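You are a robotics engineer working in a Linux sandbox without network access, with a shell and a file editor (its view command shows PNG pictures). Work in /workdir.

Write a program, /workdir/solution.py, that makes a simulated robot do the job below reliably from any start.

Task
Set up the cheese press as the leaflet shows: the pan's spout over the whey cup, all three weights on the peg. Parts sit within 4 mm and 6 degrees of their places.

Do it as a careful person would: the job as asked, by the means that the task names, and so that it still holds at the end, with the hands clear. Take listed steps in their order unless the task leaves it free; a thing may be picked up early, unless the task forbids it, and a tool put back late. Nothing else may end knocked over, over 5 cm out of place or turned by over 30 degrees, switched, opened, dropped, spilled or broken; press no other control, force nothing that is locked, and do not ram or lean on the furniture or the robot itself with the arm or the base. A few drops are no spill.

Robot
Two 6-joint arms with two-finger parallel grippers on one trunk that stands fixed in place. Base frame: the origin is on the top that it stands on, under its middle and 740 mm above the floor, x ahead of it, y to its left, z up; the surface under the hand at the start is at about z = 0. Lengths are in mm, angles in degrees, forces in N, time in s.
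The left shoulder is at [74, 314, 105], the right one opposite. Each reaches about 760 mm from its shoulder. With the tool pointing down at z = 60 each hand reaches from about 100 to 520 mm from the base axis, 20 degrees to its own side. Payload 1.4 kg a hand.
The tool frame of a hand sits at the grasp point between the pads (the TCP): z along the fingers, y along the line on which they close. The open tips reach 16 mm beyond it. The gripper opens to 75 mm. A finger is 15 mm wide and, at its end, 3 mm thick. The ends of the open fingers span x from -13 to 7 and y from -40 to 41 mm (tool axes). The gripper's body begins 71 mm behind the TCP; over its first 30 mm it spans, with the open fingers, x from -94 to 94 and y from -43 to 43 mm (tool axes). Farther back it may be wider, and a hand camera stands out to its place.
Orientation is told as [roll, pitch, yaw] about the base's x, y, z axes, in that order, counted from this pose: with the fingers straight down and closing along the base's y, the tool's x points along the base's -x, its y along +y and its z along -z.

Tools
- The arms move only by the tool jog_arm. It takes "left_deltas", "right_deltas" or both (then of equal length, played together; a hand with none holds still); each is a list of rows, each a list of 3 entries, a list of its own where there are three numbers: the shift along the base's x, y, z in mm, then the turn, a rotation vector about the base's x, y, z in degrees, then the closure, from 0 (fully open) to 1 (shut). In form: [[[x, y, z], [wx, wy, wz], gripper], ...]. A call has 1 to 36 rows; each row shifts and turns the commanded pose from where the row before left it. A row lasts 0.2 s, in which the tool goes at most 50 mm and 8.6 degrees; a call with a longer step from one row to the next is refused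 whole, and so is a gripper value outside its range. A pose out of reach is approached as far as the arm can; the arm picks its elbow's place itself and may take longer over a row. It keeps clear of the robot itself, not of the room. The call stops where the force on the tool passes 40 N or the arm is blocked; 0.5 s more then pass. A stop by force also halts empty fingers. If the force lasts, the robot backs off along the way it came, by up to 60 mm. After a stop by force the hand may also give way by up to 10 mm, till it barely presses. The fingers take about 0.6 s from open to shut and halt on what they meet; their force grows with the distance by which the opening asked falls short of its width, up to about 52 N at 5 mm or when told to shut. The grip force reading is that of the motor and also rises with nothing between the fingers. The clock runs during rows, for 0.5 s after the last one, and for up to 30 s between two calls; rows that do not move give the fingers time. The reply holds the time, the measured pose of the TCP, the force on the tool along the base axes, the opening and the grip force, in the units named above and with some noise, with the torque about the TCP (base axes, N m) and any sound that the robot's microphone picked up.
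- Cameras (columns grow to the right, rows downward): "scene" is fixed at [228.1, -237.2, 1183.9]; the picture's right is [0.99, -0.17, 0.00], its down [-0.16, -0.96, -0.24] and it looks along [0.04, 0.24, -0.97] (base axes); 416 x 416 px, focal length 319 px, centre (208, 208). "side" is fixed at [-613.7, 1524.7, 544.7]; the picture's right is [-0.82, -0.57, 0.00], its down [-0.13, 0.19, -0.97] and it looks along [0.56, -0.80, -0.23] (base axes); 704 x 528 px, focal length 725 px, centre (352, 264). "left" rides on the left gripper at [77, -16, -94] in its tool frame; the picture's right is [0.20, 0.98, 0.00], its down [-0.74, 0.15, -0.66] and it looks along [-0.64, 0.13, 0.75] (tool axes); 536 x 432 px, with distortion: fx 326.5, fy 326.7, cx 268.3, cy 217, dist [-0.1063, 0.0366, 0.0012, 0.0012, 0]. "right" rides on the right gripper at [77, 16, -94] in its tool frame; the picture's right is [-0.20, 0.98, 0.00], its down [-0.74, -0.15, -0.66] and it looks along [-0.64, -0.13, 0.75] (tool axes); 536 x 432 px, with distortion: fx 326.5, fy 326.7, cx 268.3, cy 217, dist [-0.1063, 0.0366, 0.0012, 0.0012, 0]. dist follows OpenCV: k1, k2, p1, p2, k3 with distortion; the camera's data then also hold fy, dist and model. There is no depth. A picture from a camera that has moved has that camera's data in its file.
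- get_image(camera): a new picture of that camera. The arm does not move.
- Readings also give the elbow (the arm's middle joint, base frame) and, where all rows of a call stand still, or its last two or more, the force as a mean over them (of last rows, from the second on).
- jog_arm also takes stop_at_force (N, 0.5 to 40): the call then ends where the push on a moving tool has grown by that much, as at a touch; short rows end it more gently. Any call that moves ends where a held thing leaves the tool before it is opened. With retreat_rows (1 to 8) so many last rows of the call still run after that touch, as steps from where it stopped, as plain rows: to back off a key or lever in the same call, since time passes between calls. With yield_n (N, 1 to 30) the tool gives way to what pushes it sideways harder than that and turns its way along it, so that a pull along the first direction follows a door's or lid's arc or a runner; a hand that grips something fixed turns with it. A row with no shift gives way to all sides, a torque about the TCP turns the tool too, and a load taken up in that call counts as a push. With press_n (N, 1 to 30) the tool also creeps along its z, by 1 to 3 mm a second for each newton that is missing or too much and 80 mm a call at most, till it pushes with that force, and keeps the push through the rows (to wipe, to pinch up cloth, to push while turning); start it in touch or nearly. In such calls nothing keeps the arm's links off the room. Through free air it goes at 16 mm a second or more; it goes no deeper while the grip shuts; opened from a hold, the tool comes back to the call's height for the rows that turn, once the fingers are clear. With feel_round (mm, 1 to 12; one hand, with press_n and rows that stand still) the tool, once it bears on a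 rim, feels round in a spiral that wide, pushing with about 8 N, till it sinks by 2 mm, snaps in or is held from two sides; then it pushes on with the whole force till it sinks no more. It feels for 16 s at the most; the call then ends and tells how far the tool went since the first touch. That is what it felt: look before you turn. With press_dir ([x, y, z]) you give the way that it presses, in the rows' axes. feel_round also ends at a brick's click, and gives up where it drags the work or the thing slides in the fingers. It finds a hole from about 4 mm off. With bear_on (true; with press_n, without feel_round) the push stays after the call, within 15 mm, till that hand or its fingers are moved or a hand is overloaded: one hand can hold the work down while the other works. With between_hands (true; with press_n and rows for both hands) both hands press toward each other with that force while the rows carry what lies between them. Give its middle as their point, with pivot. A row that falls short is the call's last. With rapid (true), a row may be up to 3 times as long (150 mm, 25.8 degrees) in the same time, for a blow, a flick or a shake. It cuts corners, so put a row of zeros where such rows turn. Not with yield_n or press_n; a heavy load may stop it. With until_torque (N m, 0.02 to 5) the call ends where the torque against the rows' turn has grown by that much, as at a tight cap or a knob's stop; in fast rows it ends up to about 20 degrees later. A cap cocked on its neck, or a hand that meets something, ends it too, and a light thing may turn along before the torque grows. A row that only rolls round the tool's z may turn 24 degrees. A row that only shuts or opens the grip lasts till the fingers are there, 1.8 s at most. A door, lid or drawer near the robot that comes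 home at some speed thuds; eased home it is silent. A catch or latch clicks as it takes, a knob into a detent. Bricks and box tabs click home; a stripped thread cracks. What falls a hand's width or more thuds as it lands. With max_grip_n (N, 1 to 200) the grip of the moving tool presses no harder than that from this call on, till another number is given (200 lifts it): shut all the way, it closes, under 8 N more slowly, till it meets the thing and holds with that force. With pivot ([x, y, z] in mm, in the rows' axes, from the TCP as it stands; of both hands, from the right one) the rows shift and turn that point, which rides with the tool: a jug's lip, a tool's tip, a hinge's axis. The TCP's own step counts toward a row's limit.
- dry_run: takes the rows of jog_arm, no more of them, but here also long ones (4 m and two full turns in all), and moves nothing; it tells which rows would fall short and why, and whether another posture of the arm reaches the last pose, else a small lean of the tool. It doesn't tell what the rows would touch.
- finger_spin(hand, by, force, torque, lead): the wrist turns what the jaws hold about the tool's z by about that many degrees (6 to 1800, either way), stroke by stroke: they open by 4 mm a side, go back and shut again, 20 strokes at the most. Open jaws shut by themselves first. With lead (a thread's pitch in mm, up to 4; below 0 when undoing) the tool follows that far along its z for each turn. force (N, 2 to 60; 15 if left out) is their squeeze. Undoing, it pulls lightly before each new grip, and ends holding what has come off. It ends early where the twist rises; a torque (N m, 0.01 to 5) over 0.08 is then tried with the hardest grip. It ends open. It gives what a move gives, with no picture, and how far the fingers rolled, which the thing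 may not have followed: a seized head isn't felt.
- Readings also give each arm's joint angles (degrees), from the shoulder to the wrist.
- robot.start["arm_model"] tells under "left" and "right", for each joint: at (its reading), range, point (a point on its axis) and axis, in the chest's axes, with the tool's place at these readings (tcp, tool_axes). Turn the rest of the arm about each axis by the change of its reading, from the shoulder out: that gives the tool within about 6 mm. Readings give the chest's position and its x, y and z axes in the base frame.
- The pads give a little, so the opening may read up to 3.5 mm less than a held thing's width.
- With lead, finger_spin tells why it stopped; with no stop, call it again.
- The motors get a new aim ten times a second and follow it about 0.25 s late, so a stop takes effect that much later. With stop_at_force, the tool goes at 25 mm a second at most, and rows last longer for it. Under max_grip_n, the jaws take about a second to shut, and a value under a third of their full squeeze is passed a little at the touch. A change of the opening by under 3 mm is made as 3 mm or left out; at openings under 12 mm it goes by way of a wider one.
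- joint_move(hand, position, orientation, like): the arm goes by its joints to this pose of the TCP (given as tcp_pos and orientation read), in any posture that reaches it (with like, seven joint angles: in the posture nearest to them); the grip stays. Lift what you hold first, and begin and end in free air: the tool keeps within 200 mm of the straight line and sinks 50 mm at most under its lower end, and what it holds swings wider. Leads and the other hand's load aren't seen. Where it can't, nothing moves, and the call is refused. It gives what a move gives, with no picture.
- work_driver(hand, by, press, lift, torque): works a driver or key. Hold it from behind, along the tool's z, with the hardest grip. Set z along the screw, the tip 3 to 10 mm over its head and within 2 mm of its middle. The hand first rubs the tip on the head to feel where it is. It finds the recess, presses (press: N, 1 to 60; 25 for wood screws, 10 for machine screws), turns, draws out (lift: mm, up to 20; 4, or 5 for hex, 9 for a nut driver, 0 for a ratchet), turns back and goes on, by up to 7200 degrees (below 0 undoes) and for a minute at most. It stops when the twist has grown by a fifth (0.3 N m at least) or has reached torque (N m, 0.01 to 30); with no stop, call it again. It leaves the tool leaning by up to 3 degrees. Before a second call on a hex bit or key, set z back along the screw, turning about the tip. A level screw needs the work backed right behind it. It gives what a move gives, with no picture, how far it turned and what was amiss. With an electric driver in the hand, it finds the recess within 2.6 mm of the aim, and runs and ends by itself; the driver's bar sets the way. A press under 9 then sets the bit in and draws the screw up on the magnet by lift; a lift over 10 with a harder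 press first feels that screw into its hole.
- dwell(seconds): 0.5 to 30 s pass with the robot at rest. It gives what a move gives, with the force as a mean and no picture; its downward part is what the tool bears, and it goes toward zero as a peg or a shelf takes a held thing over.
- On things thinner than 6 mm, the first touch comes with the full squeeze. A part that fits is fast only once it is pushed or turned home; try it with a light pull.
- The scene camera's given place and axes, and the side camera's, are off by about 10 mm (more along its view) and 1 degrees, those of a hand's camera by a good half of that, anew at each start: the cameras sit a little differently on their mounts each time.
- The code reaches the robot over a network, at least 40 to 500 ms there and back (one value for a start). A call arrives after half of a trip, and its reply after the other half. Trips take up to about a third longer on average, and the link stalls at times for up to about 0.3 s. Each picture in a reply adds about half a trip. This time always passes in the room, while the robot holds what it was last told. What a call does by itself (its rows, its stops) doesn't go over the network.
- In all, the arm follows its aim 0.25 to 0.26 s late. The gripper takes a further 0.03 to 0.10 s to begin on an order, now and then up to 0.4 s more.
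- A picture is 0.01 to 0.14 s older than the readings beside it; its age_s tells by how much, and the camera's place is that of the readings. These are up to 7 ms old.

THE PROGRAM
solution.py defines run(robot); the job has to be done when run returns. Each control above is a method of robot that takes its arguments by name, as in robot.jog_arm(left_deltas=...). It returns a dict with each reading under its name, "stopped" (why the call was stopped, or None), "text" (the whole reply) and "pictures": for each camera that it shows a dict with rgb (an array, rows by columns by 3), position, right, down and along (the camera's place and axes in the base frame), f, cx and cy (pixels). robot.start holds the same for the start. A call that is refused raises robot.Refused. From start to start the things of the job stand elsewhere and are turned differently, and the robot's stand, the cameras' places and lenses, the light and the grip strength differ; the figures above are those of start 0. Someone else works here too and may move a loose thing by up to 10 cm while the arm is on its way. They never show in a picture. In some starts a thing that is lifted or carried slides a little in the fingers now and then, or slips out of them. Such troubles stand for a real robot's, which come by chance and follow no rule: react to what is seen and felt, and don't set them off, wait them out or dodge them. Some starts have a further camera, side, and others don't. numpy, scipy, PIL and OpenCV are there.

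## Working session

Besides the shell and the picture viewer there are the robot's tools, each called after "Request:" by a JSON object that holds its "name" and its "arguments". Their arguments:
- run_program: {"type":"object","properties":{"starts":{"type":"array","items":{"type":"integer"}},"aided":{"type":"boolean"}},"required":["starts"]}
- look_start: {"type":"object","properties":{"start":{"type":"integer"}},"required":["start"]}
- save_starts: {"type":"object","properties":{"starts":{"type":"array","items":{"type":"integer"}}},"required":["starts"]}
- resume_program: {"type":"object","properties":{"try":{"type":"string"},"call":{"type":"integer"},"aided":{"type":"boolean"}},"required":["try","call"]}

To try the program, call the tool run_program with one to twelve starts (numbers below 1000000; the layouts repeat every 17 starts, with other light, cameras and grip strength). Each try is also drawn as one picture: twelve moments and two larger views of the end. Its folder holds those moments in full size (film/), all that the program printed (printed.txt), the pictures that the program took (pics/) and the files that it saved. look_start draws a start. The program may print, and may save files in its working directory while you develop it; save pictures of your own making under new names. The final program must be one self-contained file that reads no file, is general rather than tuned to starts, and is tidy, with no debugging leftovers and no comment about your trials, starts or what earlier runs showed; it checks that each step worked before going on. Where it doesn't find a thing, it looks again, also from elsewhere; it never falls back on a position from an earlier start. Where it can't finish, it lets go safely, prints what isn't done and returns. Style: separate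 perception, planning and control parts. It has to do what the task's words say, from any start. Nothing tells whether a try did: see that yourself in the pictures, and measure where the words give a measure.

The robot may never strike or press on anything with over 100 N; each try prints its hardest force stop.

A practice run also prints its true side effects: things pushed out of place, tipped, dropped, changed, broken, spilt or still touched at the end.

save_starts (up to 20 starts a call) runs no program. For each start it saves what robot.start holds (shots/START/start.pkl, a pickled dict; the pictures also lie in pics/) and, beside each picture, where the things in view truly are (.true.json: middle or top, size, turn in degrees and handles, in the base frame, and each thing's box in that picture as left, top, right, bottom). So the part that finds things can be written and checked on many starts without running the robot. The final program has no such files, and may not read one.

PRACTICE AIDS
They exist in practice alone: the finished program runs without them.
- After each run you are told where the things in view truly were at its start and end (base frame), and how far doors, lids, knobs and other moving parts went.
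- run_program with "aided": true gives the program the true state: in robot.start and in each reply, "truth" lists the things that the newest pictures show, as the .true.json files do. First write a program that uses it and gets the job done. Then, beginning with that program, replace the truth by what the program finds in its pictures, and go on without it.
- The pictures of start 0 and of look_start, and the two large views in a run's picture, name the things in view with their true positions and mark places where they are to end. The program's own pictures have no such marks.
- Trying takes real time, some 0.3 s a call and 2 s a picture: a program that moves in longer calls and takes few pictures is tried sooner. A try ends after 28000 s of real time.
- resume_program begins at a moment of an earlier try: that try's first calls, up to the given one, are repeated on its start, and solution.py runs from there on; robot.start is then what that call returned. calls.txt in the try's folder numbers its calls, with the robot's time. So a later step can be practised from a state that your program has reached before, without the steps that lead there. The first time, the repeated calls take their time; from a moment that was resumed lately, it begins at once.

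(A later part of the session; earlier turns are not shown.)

```bash
cd /workdir && cat src/4_picture.py src/5_belief.py
```

```text
# ======================================================================================
# Perception: fitting an outline to one picture
# ======================================================================================

WAYS = 8
EDGE_CONTRAST = 5.
SLACKS = (1, 2, 4, 8)
Fit = namedtuple('Fit', 'pose information quality points')


class Picture:
    """One picture, with its lens and maps of its edges."""

    def __init__(self, data):
        self.image = cv2.GaussianBlur(np.asarray(data['rgb'], np.float32), (0, 0), .7)
        self.size = np.array(self.image.shape[1::-1])
        self.focal = np.array([data['f'], data.get('fy', data['f'])], float)
        self.centre = np.array([data['cx'], data['cy']], float)
        self.lens = np.array(data.get('dist', np.zeros(5)), float)
        axes = np.array([data['right'], data['down'], data['along']]).T
        self.told_pose = frame(data['position'], Rotation.from_matrix(axes).as_matrix())
        self.free = np.ones(self.image.shape[:2], np.float32)
        self.maps = {}

    def project(self, points):
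        depth = np.maximum(points[..., 2], 1)
        x, y = points[..., 0] / depth, points[..., 1] / depth
        square = np.minimum(x * x + y * y, 2)
        k1, k2, p1, p2, k3 = self.lens
        radial = 1 + square * (k1 + square * (k2 + square * k3))
        return np.stack([x * radial + 2 * p1 * x * y + p2 * (square + 2 * x * x),
                         y * radial + 2 * p2 * x * y + p1 * (square + 2 * y * y)], -1) * self.focal + self.centre

    def normals(self, points, directions):
        """The pixels of edge points and the unit normals of their edges."""
        pixels = self.project(points)
        along = self.project(points + .1 * directions) - pixels
        return pixels, along[..., ::-1] * (1, -1) / (norm(along, axis=-1, keepdims=True) + 1e-12)

    def holds(self, pixels, border=3):
        return ((pixels > border) & (pixels < self.size - 1 - border)).all(-1)

    def mask(self, solids, eye):
        """Blanks what the solids hide; eye is the camera's pose in their frame."""
        pixels = mesh(range(2, self.size[1], 4), range(2, self.size[0], 4))[:, ::-1]
        matrix = np.array([[self.focal[0], 0, self.centre[0]], [0, self.focal[1], self.centre[1]], [0, 0, 1]])
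        rays = cv2.undistortPoints(pixels[:, None].copy(), matrix, self.lens)[:, 0]
        far = carry(eye, np.c_[rays, np.ones(len(rays))] * 400)
        hidden = np.any([solid.blocks(eye[:3, 3], far, 1.5) for solid in solids], axis=0)
        coarse = 1 - hidden.reshape(len(range(2, self.size[1], 4)), -1).astype(np.float32)
        self.free, self.maps = cv2.resize(coarse, tuple(self.size)), {}

    def edge_maps(self, slack):
        """For each way of a normal, how much edge lies within the slack, less what is usual there."""
        if not self.maps:
            dx, dy = (cv2.Scharr(self.image, cv2.CV_32F, *order) / 32 for order in ((1, 0), (0, 1)))
            a, b, c = (dx * dx).mean(2), (dx * dy).mean(2), (dy * dy).mean(2)
            power = (a + c) / 2 + np.hypot((a - c) / 2, b)
            way = np.arctan2(2 * b, a - c) / 2
            x, y = np.meshgrid(*(np.arange(n, dtype=np.float32) for n in self.size))
            beside = [cv2.remap(power, x + s * np.cos(way), y + s * np.sin(way), cv2.INTER_LINEAR) for s in (-1, 1)]
            strength = (power >= np.maximum(*beside)) * power / (power + EDGE_CONTRAST ** 2) * self.free
            self.maps[0] = [strength * np.cos(way - np.float32(i * np.pi / WAYS)) ** 16 for i in range(WAYS)]
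        if slack not in self.maps:
            disc = cv2.getStructuringElement(cv2.MORPH_ELLIPSE, (max(3, slack + 1),) * 2)
            near = [cv2.GaussianBlur(cv2.dilate(m, disc), (0, 0), .3 + .45 * slack) for m in self.maps[0]]
            self.maps[slack] = np.array([m - cv2.blur(m, (12 + 5 * slack | 1,) * 2) for m in near])
        return self.maps[slack]

    def edge_score(self, pixels, normals, slack):
        """How well each set of edge points lies on edges of the picture."""
        way = np.rint(np.arctan2(normals[..., 1], normals[..., 0]) * WAYS / np.pi).astype(int) % WAYS
        x, y = np.moveaxis(np.clip(np.rint(pixels), 0, self.size - 1).astype(int), -1, 0)
        return (self.edge_maps(slack)[way, y, x] * self.holds(pixels, 0)).mean(-1)

    def nearest_edges(self, pixels, normals, reach):
        """The distance to the edge along each normal, and how clear that edge is (0 to 1)."""
        steps = np.arange(-reach - 1, reach + 1.1, .5)
        at = pixels[:, None] + steps[:, None] * normals[:, None]
        left, middle, right = (cv2.remap(self.image, (at + aside * normals[:, None, ::-1] * (1, -1)).astype(np.float32),
                                         None, cv2.INTER_CUBIC, borderMode=cv2.BORDER_REPLICATE) for aside in (-1, 0, 1))
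        profile = (left + middle + right) / 3
        slope = np.sqrt(((profile[:, 2:] - profile[:, :-2]) ** 2).mean(2))
        square = np.maximum(slope ** 2 - ((left - right)[:, 1:-1] ** 2).mean(2), 0)[:, 1:-1]
        before, here, after, steps = slope[:, :-2], slope[:, 1:-1], slope[:, 2:], steps[2:-2]
        merit = ((here >= before) & (here > after)) * square ** .25 * np.exp(-(steps / reach) ** 2)
        best = np.arange(len(pixels)), merit.argmax(1)
        before, here, after = before[best], here[best], after[best]
        offset = steps[best[1]] + .25 * (before - after) / np.minimum(before - 2 * here + after, -1e-6)
        clear = (merit[best] > 0) * square[best] / (here ** 2 + (.7 * EDGE_CONTRAST) ** 2)
        return np.where(clear > 0, offset, 0), clear


def hidden(eye, points, blockers):
    """Which points the blockers (pose, solids, growth) hide from the eye."""
    out = np.zeros(len(points), bool)
    ends = points + (eye - points) / norm(eye - points, axis=1, keepdims=True)
    for pose, solids, grow in blockers:
        back = inverse(pose)
        local_eye, local = carry(back, eye[None])[0], carry(back, ends)
        for solid in solids:
            out |= solid.blocks(local_eye, local, grow)
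    return out


class Tracker:
    """Fits one shape to one picture. All poses, also the blockers', are told from the camera."""

    def __init__(self, picture, shape, blockers=()):
        self.picture, self.shape, self.blockers = picture, shape, list(blockers)

    def visible(self, pose):
        """The visible edge points and their directions, in the shape's frame."""
        pixel = max(norm(carry(pose, self.shape.middle[None])), 100) / self.picture.focal[0]
        step = np.clip(self.shape.reach / 10, 2 * pixel, 4 * pixel)
        points, directions = self.shape.outline(inverse(pose)[:3, 3], step)
        seen = carry(pose, points)
        keep = self.picture.holds(self.picture.project(seen)) & (seen[:, 2] > 20)
        keep[keep] = ~hidden(np.zeros(3), seen[keep], [(pose, self.shape.solids, -.3)] + self.blockers)
        return points[keep], directions[keep]

    def linearise(self, pose, points, directions):
        """Pixels, normals, and how far each point moves along its normal for a twist of the shape."""
        pixels, normals = self.picture.normals(carry(pose, points), directions @ pose[:3, :3].T)
        moved = self.picture.project(carry(pose @ from_twist(.01 * np.eye(6)), points))
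        return pixels, normals, ((moved - pixels) * normals).sum(-1).T / .01

    def search(self, pose, doubt, random):
        """The pose within the doubt (a covariance) at which most edges match, coarse to fine."""
        points, directions = self.visible(pose)
        if len(points) < 10:
            return pose
        some = np.unique(np.linspace(0, len(points) - 1, 160).astype(int))
        points, directions = points[some], directions[some]
        _, normals, rates = self.linearise(pose, points, directions)
        root = np.linalg.cholesky(doubt + 1e-8 * np.eye(6))
        _, spread, turned = np.linalg.svd(rates @ root / np.sqrt(len(points)), full_matrices=False)
        if spread[0] < .6:
            return pose
        basis = root @ turned.T
        start = next((s for s in SLACKS if np.prod(np.maximum(2 * spread / s, 1)) < 250), SLACKS[-1])
        best, width = np.zeros((1, 6)), np.where(spread > start / 3, 1.4, 0)
        for slack in [start] + [s for s in SLACKS[::-1] if s <= start] + [1]:
            count = 1500 if len(best) == 1 else 500
            tries = np.r_[best, best[np.arange(count) % len(best)] + width * random.normal(size=(count, 6))]
            pixels = self.picture.project(carry(pose @ from_twist(tries @ basis.T), points))
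            score = self.picture.edge_score(pixels, normals, slack) - .003 * (tries ** 2).sum(1)
            best = tries[np.argsort(-score)[:4 + 3 * slack]]
            width = np.minimum(.45 * slack / (spread + 1e-9), .6)
        return pose @ from_twist(basis @ best[0])

    def refine(self, pose, expected, doubt):
        """Robust least squares on the nearest edges, held to the expected pose by its doubt."""
        prior = np.linalg.inv(doubt + 1e-8 * np.eye(6))
        for round_, reach in enumerate((3, 2.5, 2, 1.5, 1.5)):
            if round_ in (0, 2):
                points, directions = self.visible(pose)
                if len(points) < 10:
                    return Fit(expected, np.zeros((6, 6)), 0, len(points))
            pixels, normals, rates = self.linearise(pose, points, directions)
            offset, clear = self.picture.nearest_edges(pixels, normals, reach)
            weight = clear / (1 + (offset / (.45 * reach)) ** 2) ** 2
            information = rates.T @ (rates * weight[:, None]) / .7 ** 2
            pull = rates.T @ (weight * offset) / .7 ** 2 - prior @ to_twist(inverse(expected) @ pose)
            pose = pose @ from_twist(np.linalg.solve(information + prior, pull))
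        return Fit(pose, information, np.mean(clear / (1 + (offset / .9) ** 4)), len(points))

    def fit(self, expected, doubt, random):
        """The best of a few searches; the wider the doubt, the more of them."""
        count = 1 + 2 * (np.trace(doubt[:3, :3]) > 15 ** 2)
        fits = [self.refine(self.search(expected, doubt, random), expected, doubt) for _ in range(count)]
        return max(fits, key=lambda fit: fit.quality * np.sqrt(fit.points))


# ======================================================================================
# Perception: one filter for the errors of arms and cameras and for the poses of the parts
# ======================================================================================

JOINT_OFFSET = 2.5
JOINT_DRIFT = np.array([.12, .12, .12, .2, .2, .2])
JOINT_GIVE = np.array([0, .15, .15, .5, .4, .4])


def variance(*sigmas):
    return np.diag(np.square(np.hstack(sigmas).astype(float)))


class Belief:
    """The joint covariance of all members; each member keeps its own estimate."""

    def __init__(self):
        self.doubt, self.members = np.zeros((0, 0)), []

    def enrol(self, member, doubt):
        member.span = slice(len(self.doubt), len(self.doubt) + len(doubt))
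        self.doubt = np.pad(self.doubt, (0, len(doubt)))
        self.doubt[member.span, member.span] = doubt
        self.members.append(member)

    def fade(self, span, kept, fresh):
        """Keeps a share of what is known of some states and adds fresh doubt."""
        self.doubt[span] *= kept
        self.doubt[:, span] *= kept
        self.doubt[span, span] += fresh

    def relative(self, thing, viewer):
        """The pose of a thing from a viewer, and the rates of its own twist by the states."""
        pose, count = thing.pose(), len(self.doubt)
        return inverse(viewer.pose()) @ pose, adjoint(inverse(pose)) @ (thing.rates(count) - viewer.rates(count))

    def expect(self, thing, viewer, noise):
        pose, rates = self.relative(thing, viewer)
        return pose, rates @ self.doubt @ rates.T + noise

    def absorb(self, thing, viewer, fit, noise):
        """Iterated update from a fit that was made under the doubt that expect() gave."""
        done = np.zeros(len(self.doubt))
        for _ in range(3):
            pose, rates = self.relative(thing, viewer)
            shared = self.doubt @ rates.T
            total = rates @ shared + noise
            step = shared @ np.linalg.solve(total, to_twist(inverse(pose) @ fit.pose) + rates @ done) - done
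            for member in self.members:
                member.nudge(step[member.span])
            done += step
        self.doubt -= shared @ fit.information @ np.linalg.solve(np.eye(6) + total @ fit.information, shared.T)
        self.doubt = (self.doubt + self.doubt.T) / 2


class Body:
    """Something with a pose on a parent: a camera, a part, a piece of furniture."""

    def __init__(self, belief, parent, local, doubt):
        self.belief, self.parent, self.local = belief, parent, local
        belief.enrol(self, doubt)

    def pose(self):
        return self.parent.pose() @ self.local if self.parent else self.local

    def rates(self, count):
        out = self.parent.rates(count) if self.parent else np.zeros((6, count))
        out[:, self.span] += adjoint(self.pose())
        return out

    def nudge(self, twist):
        self.local = self.local @ from_twist(twist)

    def put(self, parent, pose, doubt):
        """Starts afresh from this pose in the base frame, riding on the parent."""
        self.parent, self.local = parent, inverse(parent.pose()) @ pose if parent else pose
        self.belief.fade(self.span, 0, doubt)

    def loosen(self, doubt):
        self.belief.fade(self.span, 1, doubt)


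class Limb:
    """Where an arm truly is: its readings plus offsets, a wandering rest, and give under load."""

    def __init__(self, belief, side, tool, camera):
        self.belief, self.kinematics = belief, Kinematics(side)
        self.readings, self.width, self.load = self.kinematics.solve(tool), OPENING, ()
        self.errors = np.array([np.zeros(6), np.zeros(6), JOINT_GIVE])
        belief.enrol(self, variance([JOINT_OFFSET] * 6, JOINT_DRIFT, .7 * JOINT_GIVE))
        self.told_mount = inverse(tool) @ camera
        self.camera = Body(belief, self, self.told_mount, variance([5.5] * 3, [.55] * 3))
        self.calibrated, self.cached = False, None

    def torques(self, joints):
        return self.kinematics.torques(joints, LINK_MASSES + self.load)

    def error(self, joints):
        return self.errors[0] + self.errors[1] + self.errors[2] * self.torques(joints)

    def joints(self):
        return self.readings + self.error(self.readings)

    def pose(self):
        if self.cached is None:
            self.cached = self.kinematics.tool(self.joints())
        return self.cached

    def rates(self, count):
        screws, out = self.kinematics.screws(self.joints()), np.zeros((6, count))
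        out[:, self.span] = np.c_[screws, screws, screws * self.torques(self.readings)]
        return out

    def nudge(self, step):
        self.errors, self.cached = self.errors + step.reshape(3, 6), None

    def read(self, tool):
        """Takes a new reading of the tool's pose."""
        readings = self.kinematics.solve(tool)
        kept = np.exp(-norm(readings - self.readings) / 60)
        self.belief.fade(slice(self.span.start + 6, self.span.start + 12), kept, (1 - kept ** 2) * variance(JOINT_DRIFT))
        self.errors[1] *= kept
        self.readings, self.cached = readings, None

    def blockers(self):
        links = self.kinematics.links(self.joints())
        return [(links[-1], gripper_solids(self.width), 1.5)] + [(links[i], [s], 0) for i, s in LINK_SOLIDS]
```

```bash
cd /workdir && cat src/6_sight.py src/8_control.py
```

```text
# ======================================================================================
# Perception: finding parts and keeping track of them
# ======================================================================================

FIT_NOISE = variance([.25] * 3, [.15] * 3)
GOOD_FIT = .4
TABLE_AREA = ((110, 530), (-620, 700))
# Ramps, from 0 at the first value to 1 at the second, of brightness, warmth and greenness.
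COLOURS = {'wood': [(0, 70, 105), (1, .25, .42)],
           'blue': [(1, -.05, -.25)],
           'steel': [(0, 45, 75), (1, .45, .3), (1, -.25, -.1)],
           'pale': [(0, 80, 120), (1, .5, .38), (1, -.25, -.1)],
           'curd': [(0, 70, 110), (1, .55, .42), (2, .025, .06)],
           'iron': [(0, 170, 110), (1, .5, .3), (1, -.35, -.2)],
           'dark': [(0, 160, 110)]}


def colour_score(picture, poses, spots):
    """How well the colours suit a part at each pose (told from the camera); unseen spots are undecided."""
    score = 1
    for colour, points in spots.items():
        points = carry(poses, points)
        pixels = picture.project(points)
        x, y = np.moveaxis(np.clip(np.rint(pixels), 0, picture.size - 1).astype(int), -1, 0)
        red, green, blue = np.moveaxis(picture.image[y, x], -1, 0)
        bright = np.maximum(np.maximum(red, green), blue)
        values = bright, (red - blue) / (bright + 10), (green - (red + blue) / 2) / (bright + 10)
        suits = np.prod([np.clip((values[i] - zero) / (one - zero), 0, 1) for i, zero, one in COLOURS[colour]], axis=0)
        seen = picture.holds(pixels, 0) * picture.free[y, x] * (points[..., 2] > 20)
        score = score * (seen * suits + (1 - seen) * .45).mean(-1)
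    return score ** (1 / len(spots))


def scan(picture, camera, kind, places):
    """The places at which an upright part is likely, as poses, best first."""
    if not len(places):
        return []
    view = inverse(camera)
    colour = colour_score(picture, view @ frame(places), kind.spots)
    pixel = np.median(norm(places - camera[:3, 3], axis=1)) / picture.focal[0]
    slack = min(SLACKS, key=lambda s: abs(s * pixel - 5))

    def edge_score(at, points, directions):
        some = np.unique(np.linspace(0, len(points) - 1, 110).astype(int))
        seen = carry(view, at[:, None] + points[some])
        normals = picture.normals(seen[len(seen) // 2], directions[some] @ view[:3, :3].T)[1]
        return picture.edge_score(picture.project(seen), normals, slack)

    def outline(shape, eye):
        points, directions = shape.outline(eye, max(3 * pixel, 4))
        keep = ~hidden(eye, points, [(np.eye(4), shape.solids, -.3)])
        return points[keep], directions[keep]

    core = Shape(kind.shape.solids[:4], *([edge for edge in edges if edge.x == edge.y == 0]
                                          for edges in (kind.shape.rims, kind.shape.walls)))
    score, yaw = np.zeros(len(places)), np.zeros(len(places))
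    cells = np.unique(places[:, :2] // (30 * pixel + 10), axis=0, return_inverse=True)[1].ravel()
    for cell in range(cells.max() + 1):
        at = places[cells == cell]
        score[cells == cell] = edge_score(at, *outline(core, camera[:3, 3] - at.mean(0)))
    if kind is RACK:
        tree, merit, yaws = KDTree(places), np.r_[score + .2 * colour, 0], np.arange(0, 360, 1.5)
        rows = carry(turn('z', yaws), np.outer(SOCKETS, (1, 0, 0)))
        keep = np.argsort(-merit[:-1])[:1200]
        places, colour = places[keep], colour[keep]
        scores = merit[tree.query(places[:, None] + rows[:, None], distance_upper_bound=3)[1]].sum(2)
        score, yaw = scores.max(0), yaws[scores.argmax(0)]
    elif kind.period:
        keep = np.argsort(-score - colour)[:400]
        places, colour, yaws = places[keep], colour[keep], np.arange(0, kind.period, 4)
        points, directions = outline(kind.shape, np.array([0, 0, 2000.]))
        scores = np.array([edge_score(places, carry(t, points), carry(t, directions)) for t in turn('z', yaws)])
        score, yaw = scores.max(0), yaws[scores.argmax(0)]
    found = []
    for i in np.argsort(-score - .4 * colour)[:600]:
        if all(norm(places[i] - pose[:3, 3]) > 16 for pose in found):
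            found.append(frame(places[i]) @ turn('z', yaw[i]))
    return found


class Thing(Body):
    """A part in the room."""

    def __init__(self, belief, kind):
        super().__init__(belief, None, np.eye(4), np.zeros((6, 6)))
        self.kind, self.shape, self.located = kind, kind.shape, False
        self.last_place, self.refuted, self.spoilt = None, [], []

    @property
    def held(self):
        return isinstance(self.parent, Limb)

    def slide(self, amount):
        """The doubt that a slide and a swivel between the pads bring."""
        about_pads = adjoint(inverse(self.local))
        return amount ** 2 * about_pads @ variance(1, .4, 1, .8, 1.6, .8) @ about_pads.T

    def stray(self):
        """How far the thing may have strayed unseen and yet be near."""
        if self.held:
            return self.slide(5)
        return variance(2.5, 2.5, 2, 2, 2, 3) if self.parent else resting_doubt(self.kind, 10, 8)


def resting_doubt(kind, across, yaw):
    """A part lies on the table or on a board, or aslant on a board's edge."""
    if kind is BASE:
        return variance(across, across, .1, .03, .03, yaw)
    if kind is RACK:
        return variance(across, across, .5, .3, .3, yaw)
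    slant = min(6., 250 / kind.shape.reach)
    return variance(across, across, 3, slant, slant, yaw if kind.period else .1)


def around(place, reach):
    return [(middle - reach, middle + reach) for middle in place]


class World:
    """All that is known of the robot and the parts."""

    def __init__(self, start):
        self.belief, self.random = Belief(), np.random.default_rng(0)
        told = {name: Picture(start['pictures'][name]).told_pose for name in ('scene', 'left', 'right')}
        self.limbs = {hand: Limb(self.belief, side, read_tool(start, hand), told[hand])
                      for hand, side in (('left', 1), ('right', -1))}
        self.cameras = {hand: limb.camera for hand, limb in self.limbs.items()}
        self.cameras['scene'] = Body(self.belief, None, told['scene'], variance(7, 7, 13, .7, .7, .7))
        self.table = Body(self.belief, None, np.eye(4), np.zeros((6, 6)))
        self.things, self.bare_places = [], np.zeros((0, 3))

    def add(self, kind):
        self.things.append(Thing(self.belief, kind))
        return self.things[-1]

    def located(self):
        return [thing for thing in self.things if thing.located]

    def other(self, limb):
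        return next(other for other in self.limbs.values() if other is not limb)

    def held_by(self, limb):
        return next((thing for thing in self.located() if thing.parent is limb), None)

    def take(self, limb, thing, grasp):
        """The thing now rides in the hand, about as the grasp had it."""
        thing.put(limb, limb.pose() @ inverse(grasp), np.zeros((6, 6)))
        self.let_slide(thing, 1.5)
        limb.load = ((5, tuple(TCP + carry(thing.local, thing.shape.middle[None] * (0, 0, .6))[0]), thing.kind.mass),)

    def let_slide(self, thing, amount):
        thing.loosen(thing.slide(amount))

    def lose(self, thing):
        """The thing has left the hand, or isn't where it was thought to stand."""
        thing.last_place = thing.pose()[:2, 3]
        if thing.held:
            thing.parent.load = ()
        elif not thing.parent:
            thing.refuted.append(thing.last_place)
        thing.put(None, thing.pose(), np.zeros((6, 6)))
        thing.located = False

    def leave(self, thing, parent):
        """The thing now stands where the hand left it."""
        thing.parent.load = ()
        thing.put(parent, thing.pose(), variance(1.5, 1.5, 2, 1.5, 1.5, 1.5))
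        if parent:
            parent.loosen(variance(.5, .5, .02, .01, .01, .2))

    def develop(self, name, data):
        """A picture from the named camera, with the hand's own gripper blanked."""
        picture = Picture(data)
        picture.camera, picture.limb = self.cameras[name], self.limbs.get(name)
        if picture.limb:
            picture.limb.read(picture.told_pose @ inverse(picture.limb.told_mount))
            picture.mask(gripper_solids(picture.limb.width), picture.camera.local)
        return picture

    def blockers(self, viewer, thing=None):
        """All that can hide the thing from a camera, but for the viewer's own arm."""
        blockers = [(other.pose(), other.shape.solids, 0) for other in self.located() if other is not thing]
        return blockers + [blocker for limb in self.limbs.values() if limb is not viewer for blocker in limb.blockers()]

    def tracker(self, picture, thing):
        blockers = self.blockers(picture.limb, thing) + (picture.limb.blockers()[:1] if picture.limb else [])
        view = inverse(picture.camera.pose())
        return Tracker(picture, thing.shape, [(view @ pose, solids, grow) for pose, solids, grow in blockers])

    def share_seen(self, limb, tool, points):
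        """The share of the points that the hand's camera would see from a tool pose."""
        camera = tool @ limb.camera.local
        seen = carry(inverse(camera), points)
        framed = (np.abs(seen[:, :2]) < seen[:, 2:] * (.75, .6)).all(1)
        blockers = self.blockers(limb) + [(tool, gripper_solids(OPENING), 3)]
        return np.mean(framed & ~hidden(camera[:3, 3], points, blockers))

    def calibrate(self, picture):
        """Finds the hand camera's true place from the open fingers, if that is still to do."""
        limb, free = picture.limb, picture.free
        if limb.calibrated:
            return
        picture.free, picture.maps = np.ones_like(free), {}
        expected, doubt = self.belief.expect(limb, picture.camera, FIT_NOISE)
        fit = Tracker(picture, finger_outline(limb.width)).fit(expected, doubt, self.random)
        limb.calibrated = fit.quality > .65
        if limb.calibrated:
            self.belief.absorb(limb, picture.camera, fit, FIT_NOISE)
        picture.mask(gripper_solids(limb.width), picture.camera.local)

    def try_fit(self, picture, thing, stray=0):
        expected, doubt = self.belief.expect(thing, picture.camera, FIT_NOISE + stray)
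        return self.tracker(picture, thing).fit(expected, doubt, self.random)

    def measure(self, picture, thing, wanted):
        """Fits a thing near where it is believed to be, and learns from it if the fit is good."""
        least = 25 if wanted else 50
        if len(self.tracker(picture, thing).visible(inverse(picture.camera.pose()) @ thing.pose())[0]) < least:
            return False
        if wanted:
            thing.loosen(thing.stray() * (.04 if thing.held else .003))
        fit = self.try_fit(picture, thing)
        if wanted and fit.quality < .7 and fit.points >= 45:
            wide = self.try_fit(picture, thing, thing.stray())
            if wide.quality > max(fit.quality + .12, GOOD_FIT + .05) and wide.points > .7 * fit.points:
                thing.loosen(thing.stray())
                fit = wide
        good = fit.quality > GOOD_FIT and fit.points >= least
        if good:
            self.belief.absorb(thing, picture.camera, fit, FIT_NOISE)
        return good

    def observe(self, picture, wanted):
        """Measures the wanted things and any others near by, surest first. Returns those that were seen."""
        view, order = inverse(picture.camera.pose()), []
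        for thing in self.located():
            middle = carry(view @ thing.pose(), thing.shape.middle[None])[0]
            near = middle[2] > 30 and norm(middle) < 480 and (np.abs(middle[:2]) < middle[2] + thing.shape.reach).all()
            if thing in wanted or near and thing.kind is not RACK:
                order.append((thing.kind is not BASE, -np.prod(thing.shape.half[:2]) / norm(middle) ** 2, thing))
        order.sort(key=lambda entry: entry[:2])
        return [thing for *_, thing in order if self.measure(picture, thing, thing in wanted)]

    def review(self, picture, things):
        """Looks round for those of the things that are plainly gone from their places."""
        for thing in (thing for thing in self.things if thing in things and not thing.held):
            fit = self.try_fit(picture, thing)
            if fit.points >= 25 and fit.quality * colour_score(picture, fit.pose, thing.kind.spots) < .15:
                pose = thing.pose()
                if not self.find(picture, thing, around(pose[:2, 3], 130)):
                    thing.put(None, pose, resting_doubt(thing.kind, 4, 4))
                    thing.located = True

    def note_bare_table(self, picture):
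        """Notes where the table between the arms is bare."""
        places = mesh(range(130, 470, 15), range(-200, 260, 15), [0])
        poses = inverse(picture.camera.pose()) @ frame(places)
        self.bare_places = places[colour_score(picture, poses, {'pale': ring(10, 0, 6)}) > .9]

    def vacant(self, picture, thing, poses):
        """The poses at which the thing would show where no other thing is known to show."""
        eye, points = picture.camera.pose()[:3, 3], carry(poses, next(iter(thing.kind.spots.values()))[::2])
        rays = points.reshape(-1, 3) - eye
        beyond = eye + rays * (1 + 30 / norm(rays, axis=1, keepdims=True))
        others = [(other.pose(), other.shape.solids, 1) for other in self.located() if other is not thing]
        return hidden(eye, beyond, others).reshape(points.shape[:-1]).mean(-1) < .55

    def find(self, picture, thing, area):
        """Searches an area for a thing, wherever it was thought to be. Returns whether it is there."""
        camera, kind, best = picture.camera.pose(), thing.kind, (0,)
        places = mesh(*(np.arange(low, high, 4) for low, high in area), [kind.rest])
        places = places[colour_score(picture, inverse(camera) @ frame(places), kind.spots) > .6]
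        for place in thing.refuted[-2:] * (picture.limb is None):
            places = places[norm(places[:, :2] - place, axis=1) > 12]
        for pose in scan(picture, camera, kind, places[self.vacant(picture, thing, frame(places))])[:6]:
            thing.put(None, pose, resting_doubt(kind, 5, 3))
            fit = self.try_fit(picture, thing)
            colour = colour_score(picture, fit.pose, kind.spots)
            merit = fit.quality * colour * (fit.points >= 20)
            if merit > best[0] and self.vacant(picture, thing, camera @ fit.pose):
                best = merit, pose, fit
        thing.located = best[0] > (.3 if kind is RACK else .36)
        if thing.located:
            _, pose, fit = best
            thing.put(None, pose, resting_doubt(kind, 60, 20))
            expected, doubt = self.belief.expect(thing, picture.camera, FIT_NOISE)
            fit = self.tracker(picture, thing).refine(fit.pose, expected, doubt)
            self.belief.absorb(thing, picture.camera, fit, FIT_NOISE)
        return thing.located


def read_tool(reply, hand):
    axes = Rotation.from_euler('xyz', reply[hand + '_orientation'], degrees=True).as_matrix()
    return frame(reply[hand + '_tcp_pos'], axes) @ FINGERS_DOWN


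# ======================================================================================
# Control: the soft joints are led past their friction and their sag
# ======================================================================================

FRICTION = np.array([.25, .6, .52, .65, .5, .42])
STIFFNESS = np.array([1.4, 1.4, 1.4, .25, .25, .25])
CLOSE_ENOUGH = np.array([.04, .04, .04, .1, .1, .15])
Pace = namedtuple('Pace', 'shift turn')
FAST, LADEN, SLOW, CREEP = Pace(40, 7), Pace(26, 5), Pace(12, 3), Pace(4, 1.5)


class Stopped(Trouble):
    """The robot ended a move early."""


class Hand:
    """Drives one arm and its gripper. Paths and poses are true ones, not readings."""

    def __init__(self, robot, name, limb):
        self.robot, self.name, self.limb, self.kinematics = robot, name, limb, limb.kinematics
        self.command, self.closure, self.push = limb.readings.copy(), 0., ()
        self.bias, self.empty_bias, self.friction = np.zeros(6), np.zeros(6), FRICTION.copy()

    def send(self, commands, **options):
        """Plays commanded joint angles, one to a row."""
        for first in range(0, len(commands), 36):
            chunk = np.r_[[self.command], commands[first:first + 36]]
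            poses = self.kinematics.tool(chunk)
            turns = Rotation.from_matrix(poses[1:, :3, :3] @ poses[:-1, :3, :3].transpose(0, 2, 1)).as_rotvec(degrees=True)
            rows = [[list(step), list(spun), self.closure] for step, spun in zip(np.diff(poses[:, :3, 3], axis=0), turns)]
            deltas = {self.name + '_deltas': rows}
            if np.ptp(chunk, axis=0).any() and 'fall short' in self.robot.dry_run(**deltas)['text']:
                raise OutOfReach(f'the {self.name} arm can not get there')
            reply = self.robot.jog_arm(**deltas, **options)
            self.command = chunk[-1]
            self.limb.read(read_tool(reply, self.name))
            self.limb.width = reply[self.name + '_grip_width']
            if reply['stopped'] or 'out of reach' in reply['text']:
                self.command, self.bias = self.limb.readings - self.sag(self.limb.readings), np.zeros(6)
                raise Stopped(f"the {self.name} arm stopped: {reply['stopped'] or 'out of reach'}")

    def sag(self, joints):
        return self.kinematics.torques(joints, self.limb.load + self.push) / STIFFNESS

    def timed(self, path, pace):
        """A path cut into rows that start and end gently."""
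        fine = np.concatenate([np.linspace(a, b, int(norm(b - a) / 2) + 2)[1:] for a, b in zip(path, path[1:])])
        fine = np.r_[path[:1], fine]
        poses = self.kinematics.tool(fine)
        shifts = norm(np.diff(poses[:, :3, 3], axis=0), axis=1) / pace.shift
        turns = norm(np.diff(poses[:, :3, :3], axis=0), axis=(1, 2)) / (np.sqrt(2) * DEG * pace.turn)
        length = np.r_[0, np.cumsum(np.maximum(shifts, turns) + 1e-9)]
        for count in range(1, 1000):
            speeds = np.minimum(1, np.minimum(np.arange(1, count + 1) / 2.5, np.arange(count, 0, -1) ** 1.5 / 5))
            if speeds.sum() >= length[-1]:
                break
        marks = np.cumsum(speeds) * length[-1] / speeds.sum()
        return np.array([np.interp(marks, length, column) for column in fine.T]).T

    def follow(self, path, pace, free=True):
        """Leads the joints along a path. In free air, what they miss at its end teaches their friction."""
        limb, before = self.limb, self.limb.readings
        start = limb.joints()
        anchor, way, commands = start - limb.error(before), np.zeros(6), []
        for joints in self.timed(np.r_[[start], path], pace):
            target = joints - limb.error(joints - limb.errors[0])
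            moving = np.abs(target - anchor) > CLOSE_ENOUGH
            way, anchor = np.where(moving, np.sign(target - anchor), way), np.where(moving, target, anchor)
            commands.append(target - self.sag(target) + self.bias + way * self.friction)
        self.send(np.array(commands + commands[-1:]))
        if free:
            missed = np.clip(target - limb.readings, -1.5, 1.5)
            stuck = (way != 0) & ((limb.readings - before) * way < CLOSE_ENOUGH / 2)
            missed = np.where(stuck, way * np.maximum(missed * way, .1), missed)
            self.bias += .4 * missed
            self.friction = np.clip(.9 * self.friction + .1 * FRICTION + .25 * way * missed, .2 * FRICTION, 2 * FRICTION)

    def line(self, start, end):
        """Joint angles along the straight way between two tool poses."""
        twist = to_twist(inverse(start) @ end)
        shares = np.linspace(0, 1, int(norm(twist) / 10) + 2)[:, None]
        path = self.kinematics.solve(start @ from_twist(shares * twist))
        readings = path[1:] - self.limb.errors[0]
        if not ((readings > JOINT_LOW - .01) & (readings < JOINT_HIGH + .01)).all():
            raise OutOfReach(f'the {self.name} arm can not get there')
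        return path

    def glide(self, tool, pace=SLOW, free=True):
        self.follow(self.line(self.limb.pose(), tool)[1:], pace, free)

    def miss(self, tool, point):
        """How far a point of the tool frame is from where the tool pose would have it."""
        return (carry(tool, point[None]) - carry(self.limb.pose(), point[None]))[0]

    def settle(self, tool, point=np.zeros(3), across=1., along=1.5, tries=7):
        """Corrects until the point is where the tool pose wants it. Returns whether it got there."""
        for attempt in range(tries + 1):
            miss, turned = self.miss(tool, point), norm(to_twist(inverse(tool) @ self.limb.pose())[3:])
            if norm(miss[:2]) < across and abs(miss[2]) < along and turned < 1:
                return True
            if attempt < tries:
                self.glide(tool)
        return False

    def press(self, tool, push=0, wiggle=0):
        """Goes to a pose in touch with the work, pushing the load down (N) and circling (mm) if asked."""
        load = self.limb.load
        circle = [shift(*point) @ tool for point in ring(wiggle, 0, 6)] if wiggle else []
        path = np.r_[self.line(self.limb.pose(), tool)[1:], self.kinematics.solve(np.array(circle + [tool]))]
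        self.push = tuple((link, place, -push / 9.81) for link, place, _ in load)
        try:
            self.follow(path, SLOW if tool[2, 3] > self.limb.pose()[2, 3] + 20 else CREEP, False)
        finally:
            self.push = ()

    def open(self, width):
        self.closure = 1 - width / OPENING
        if abs(width - self.limb.width) > 1.5:
            self.send(np.array([self.command] * 2))

    def wait(self):
        self.send(np.array([self.command] * 4))

    def holds(self, width):
        """Whether the shut fingers stand as far apart as a thing of this width keeps them."""
        return max(width - 5, 1.2) < self.limb.width < width + 4

    def unload(self):
        """Stops bearing the load, so that the hand stays put when it opens."""
        tool = self.limb.pose()
        self.limb.load, self.bias = (), (self.bias + self.empty_bias) / 2
        self.glide(tool, free=False)

    def shut(self, force):
        self.closure, self.empty_bias = 1., self.bias.copy()
        self.send(np.array([self.command] * 3), max_grip_n=force)
```

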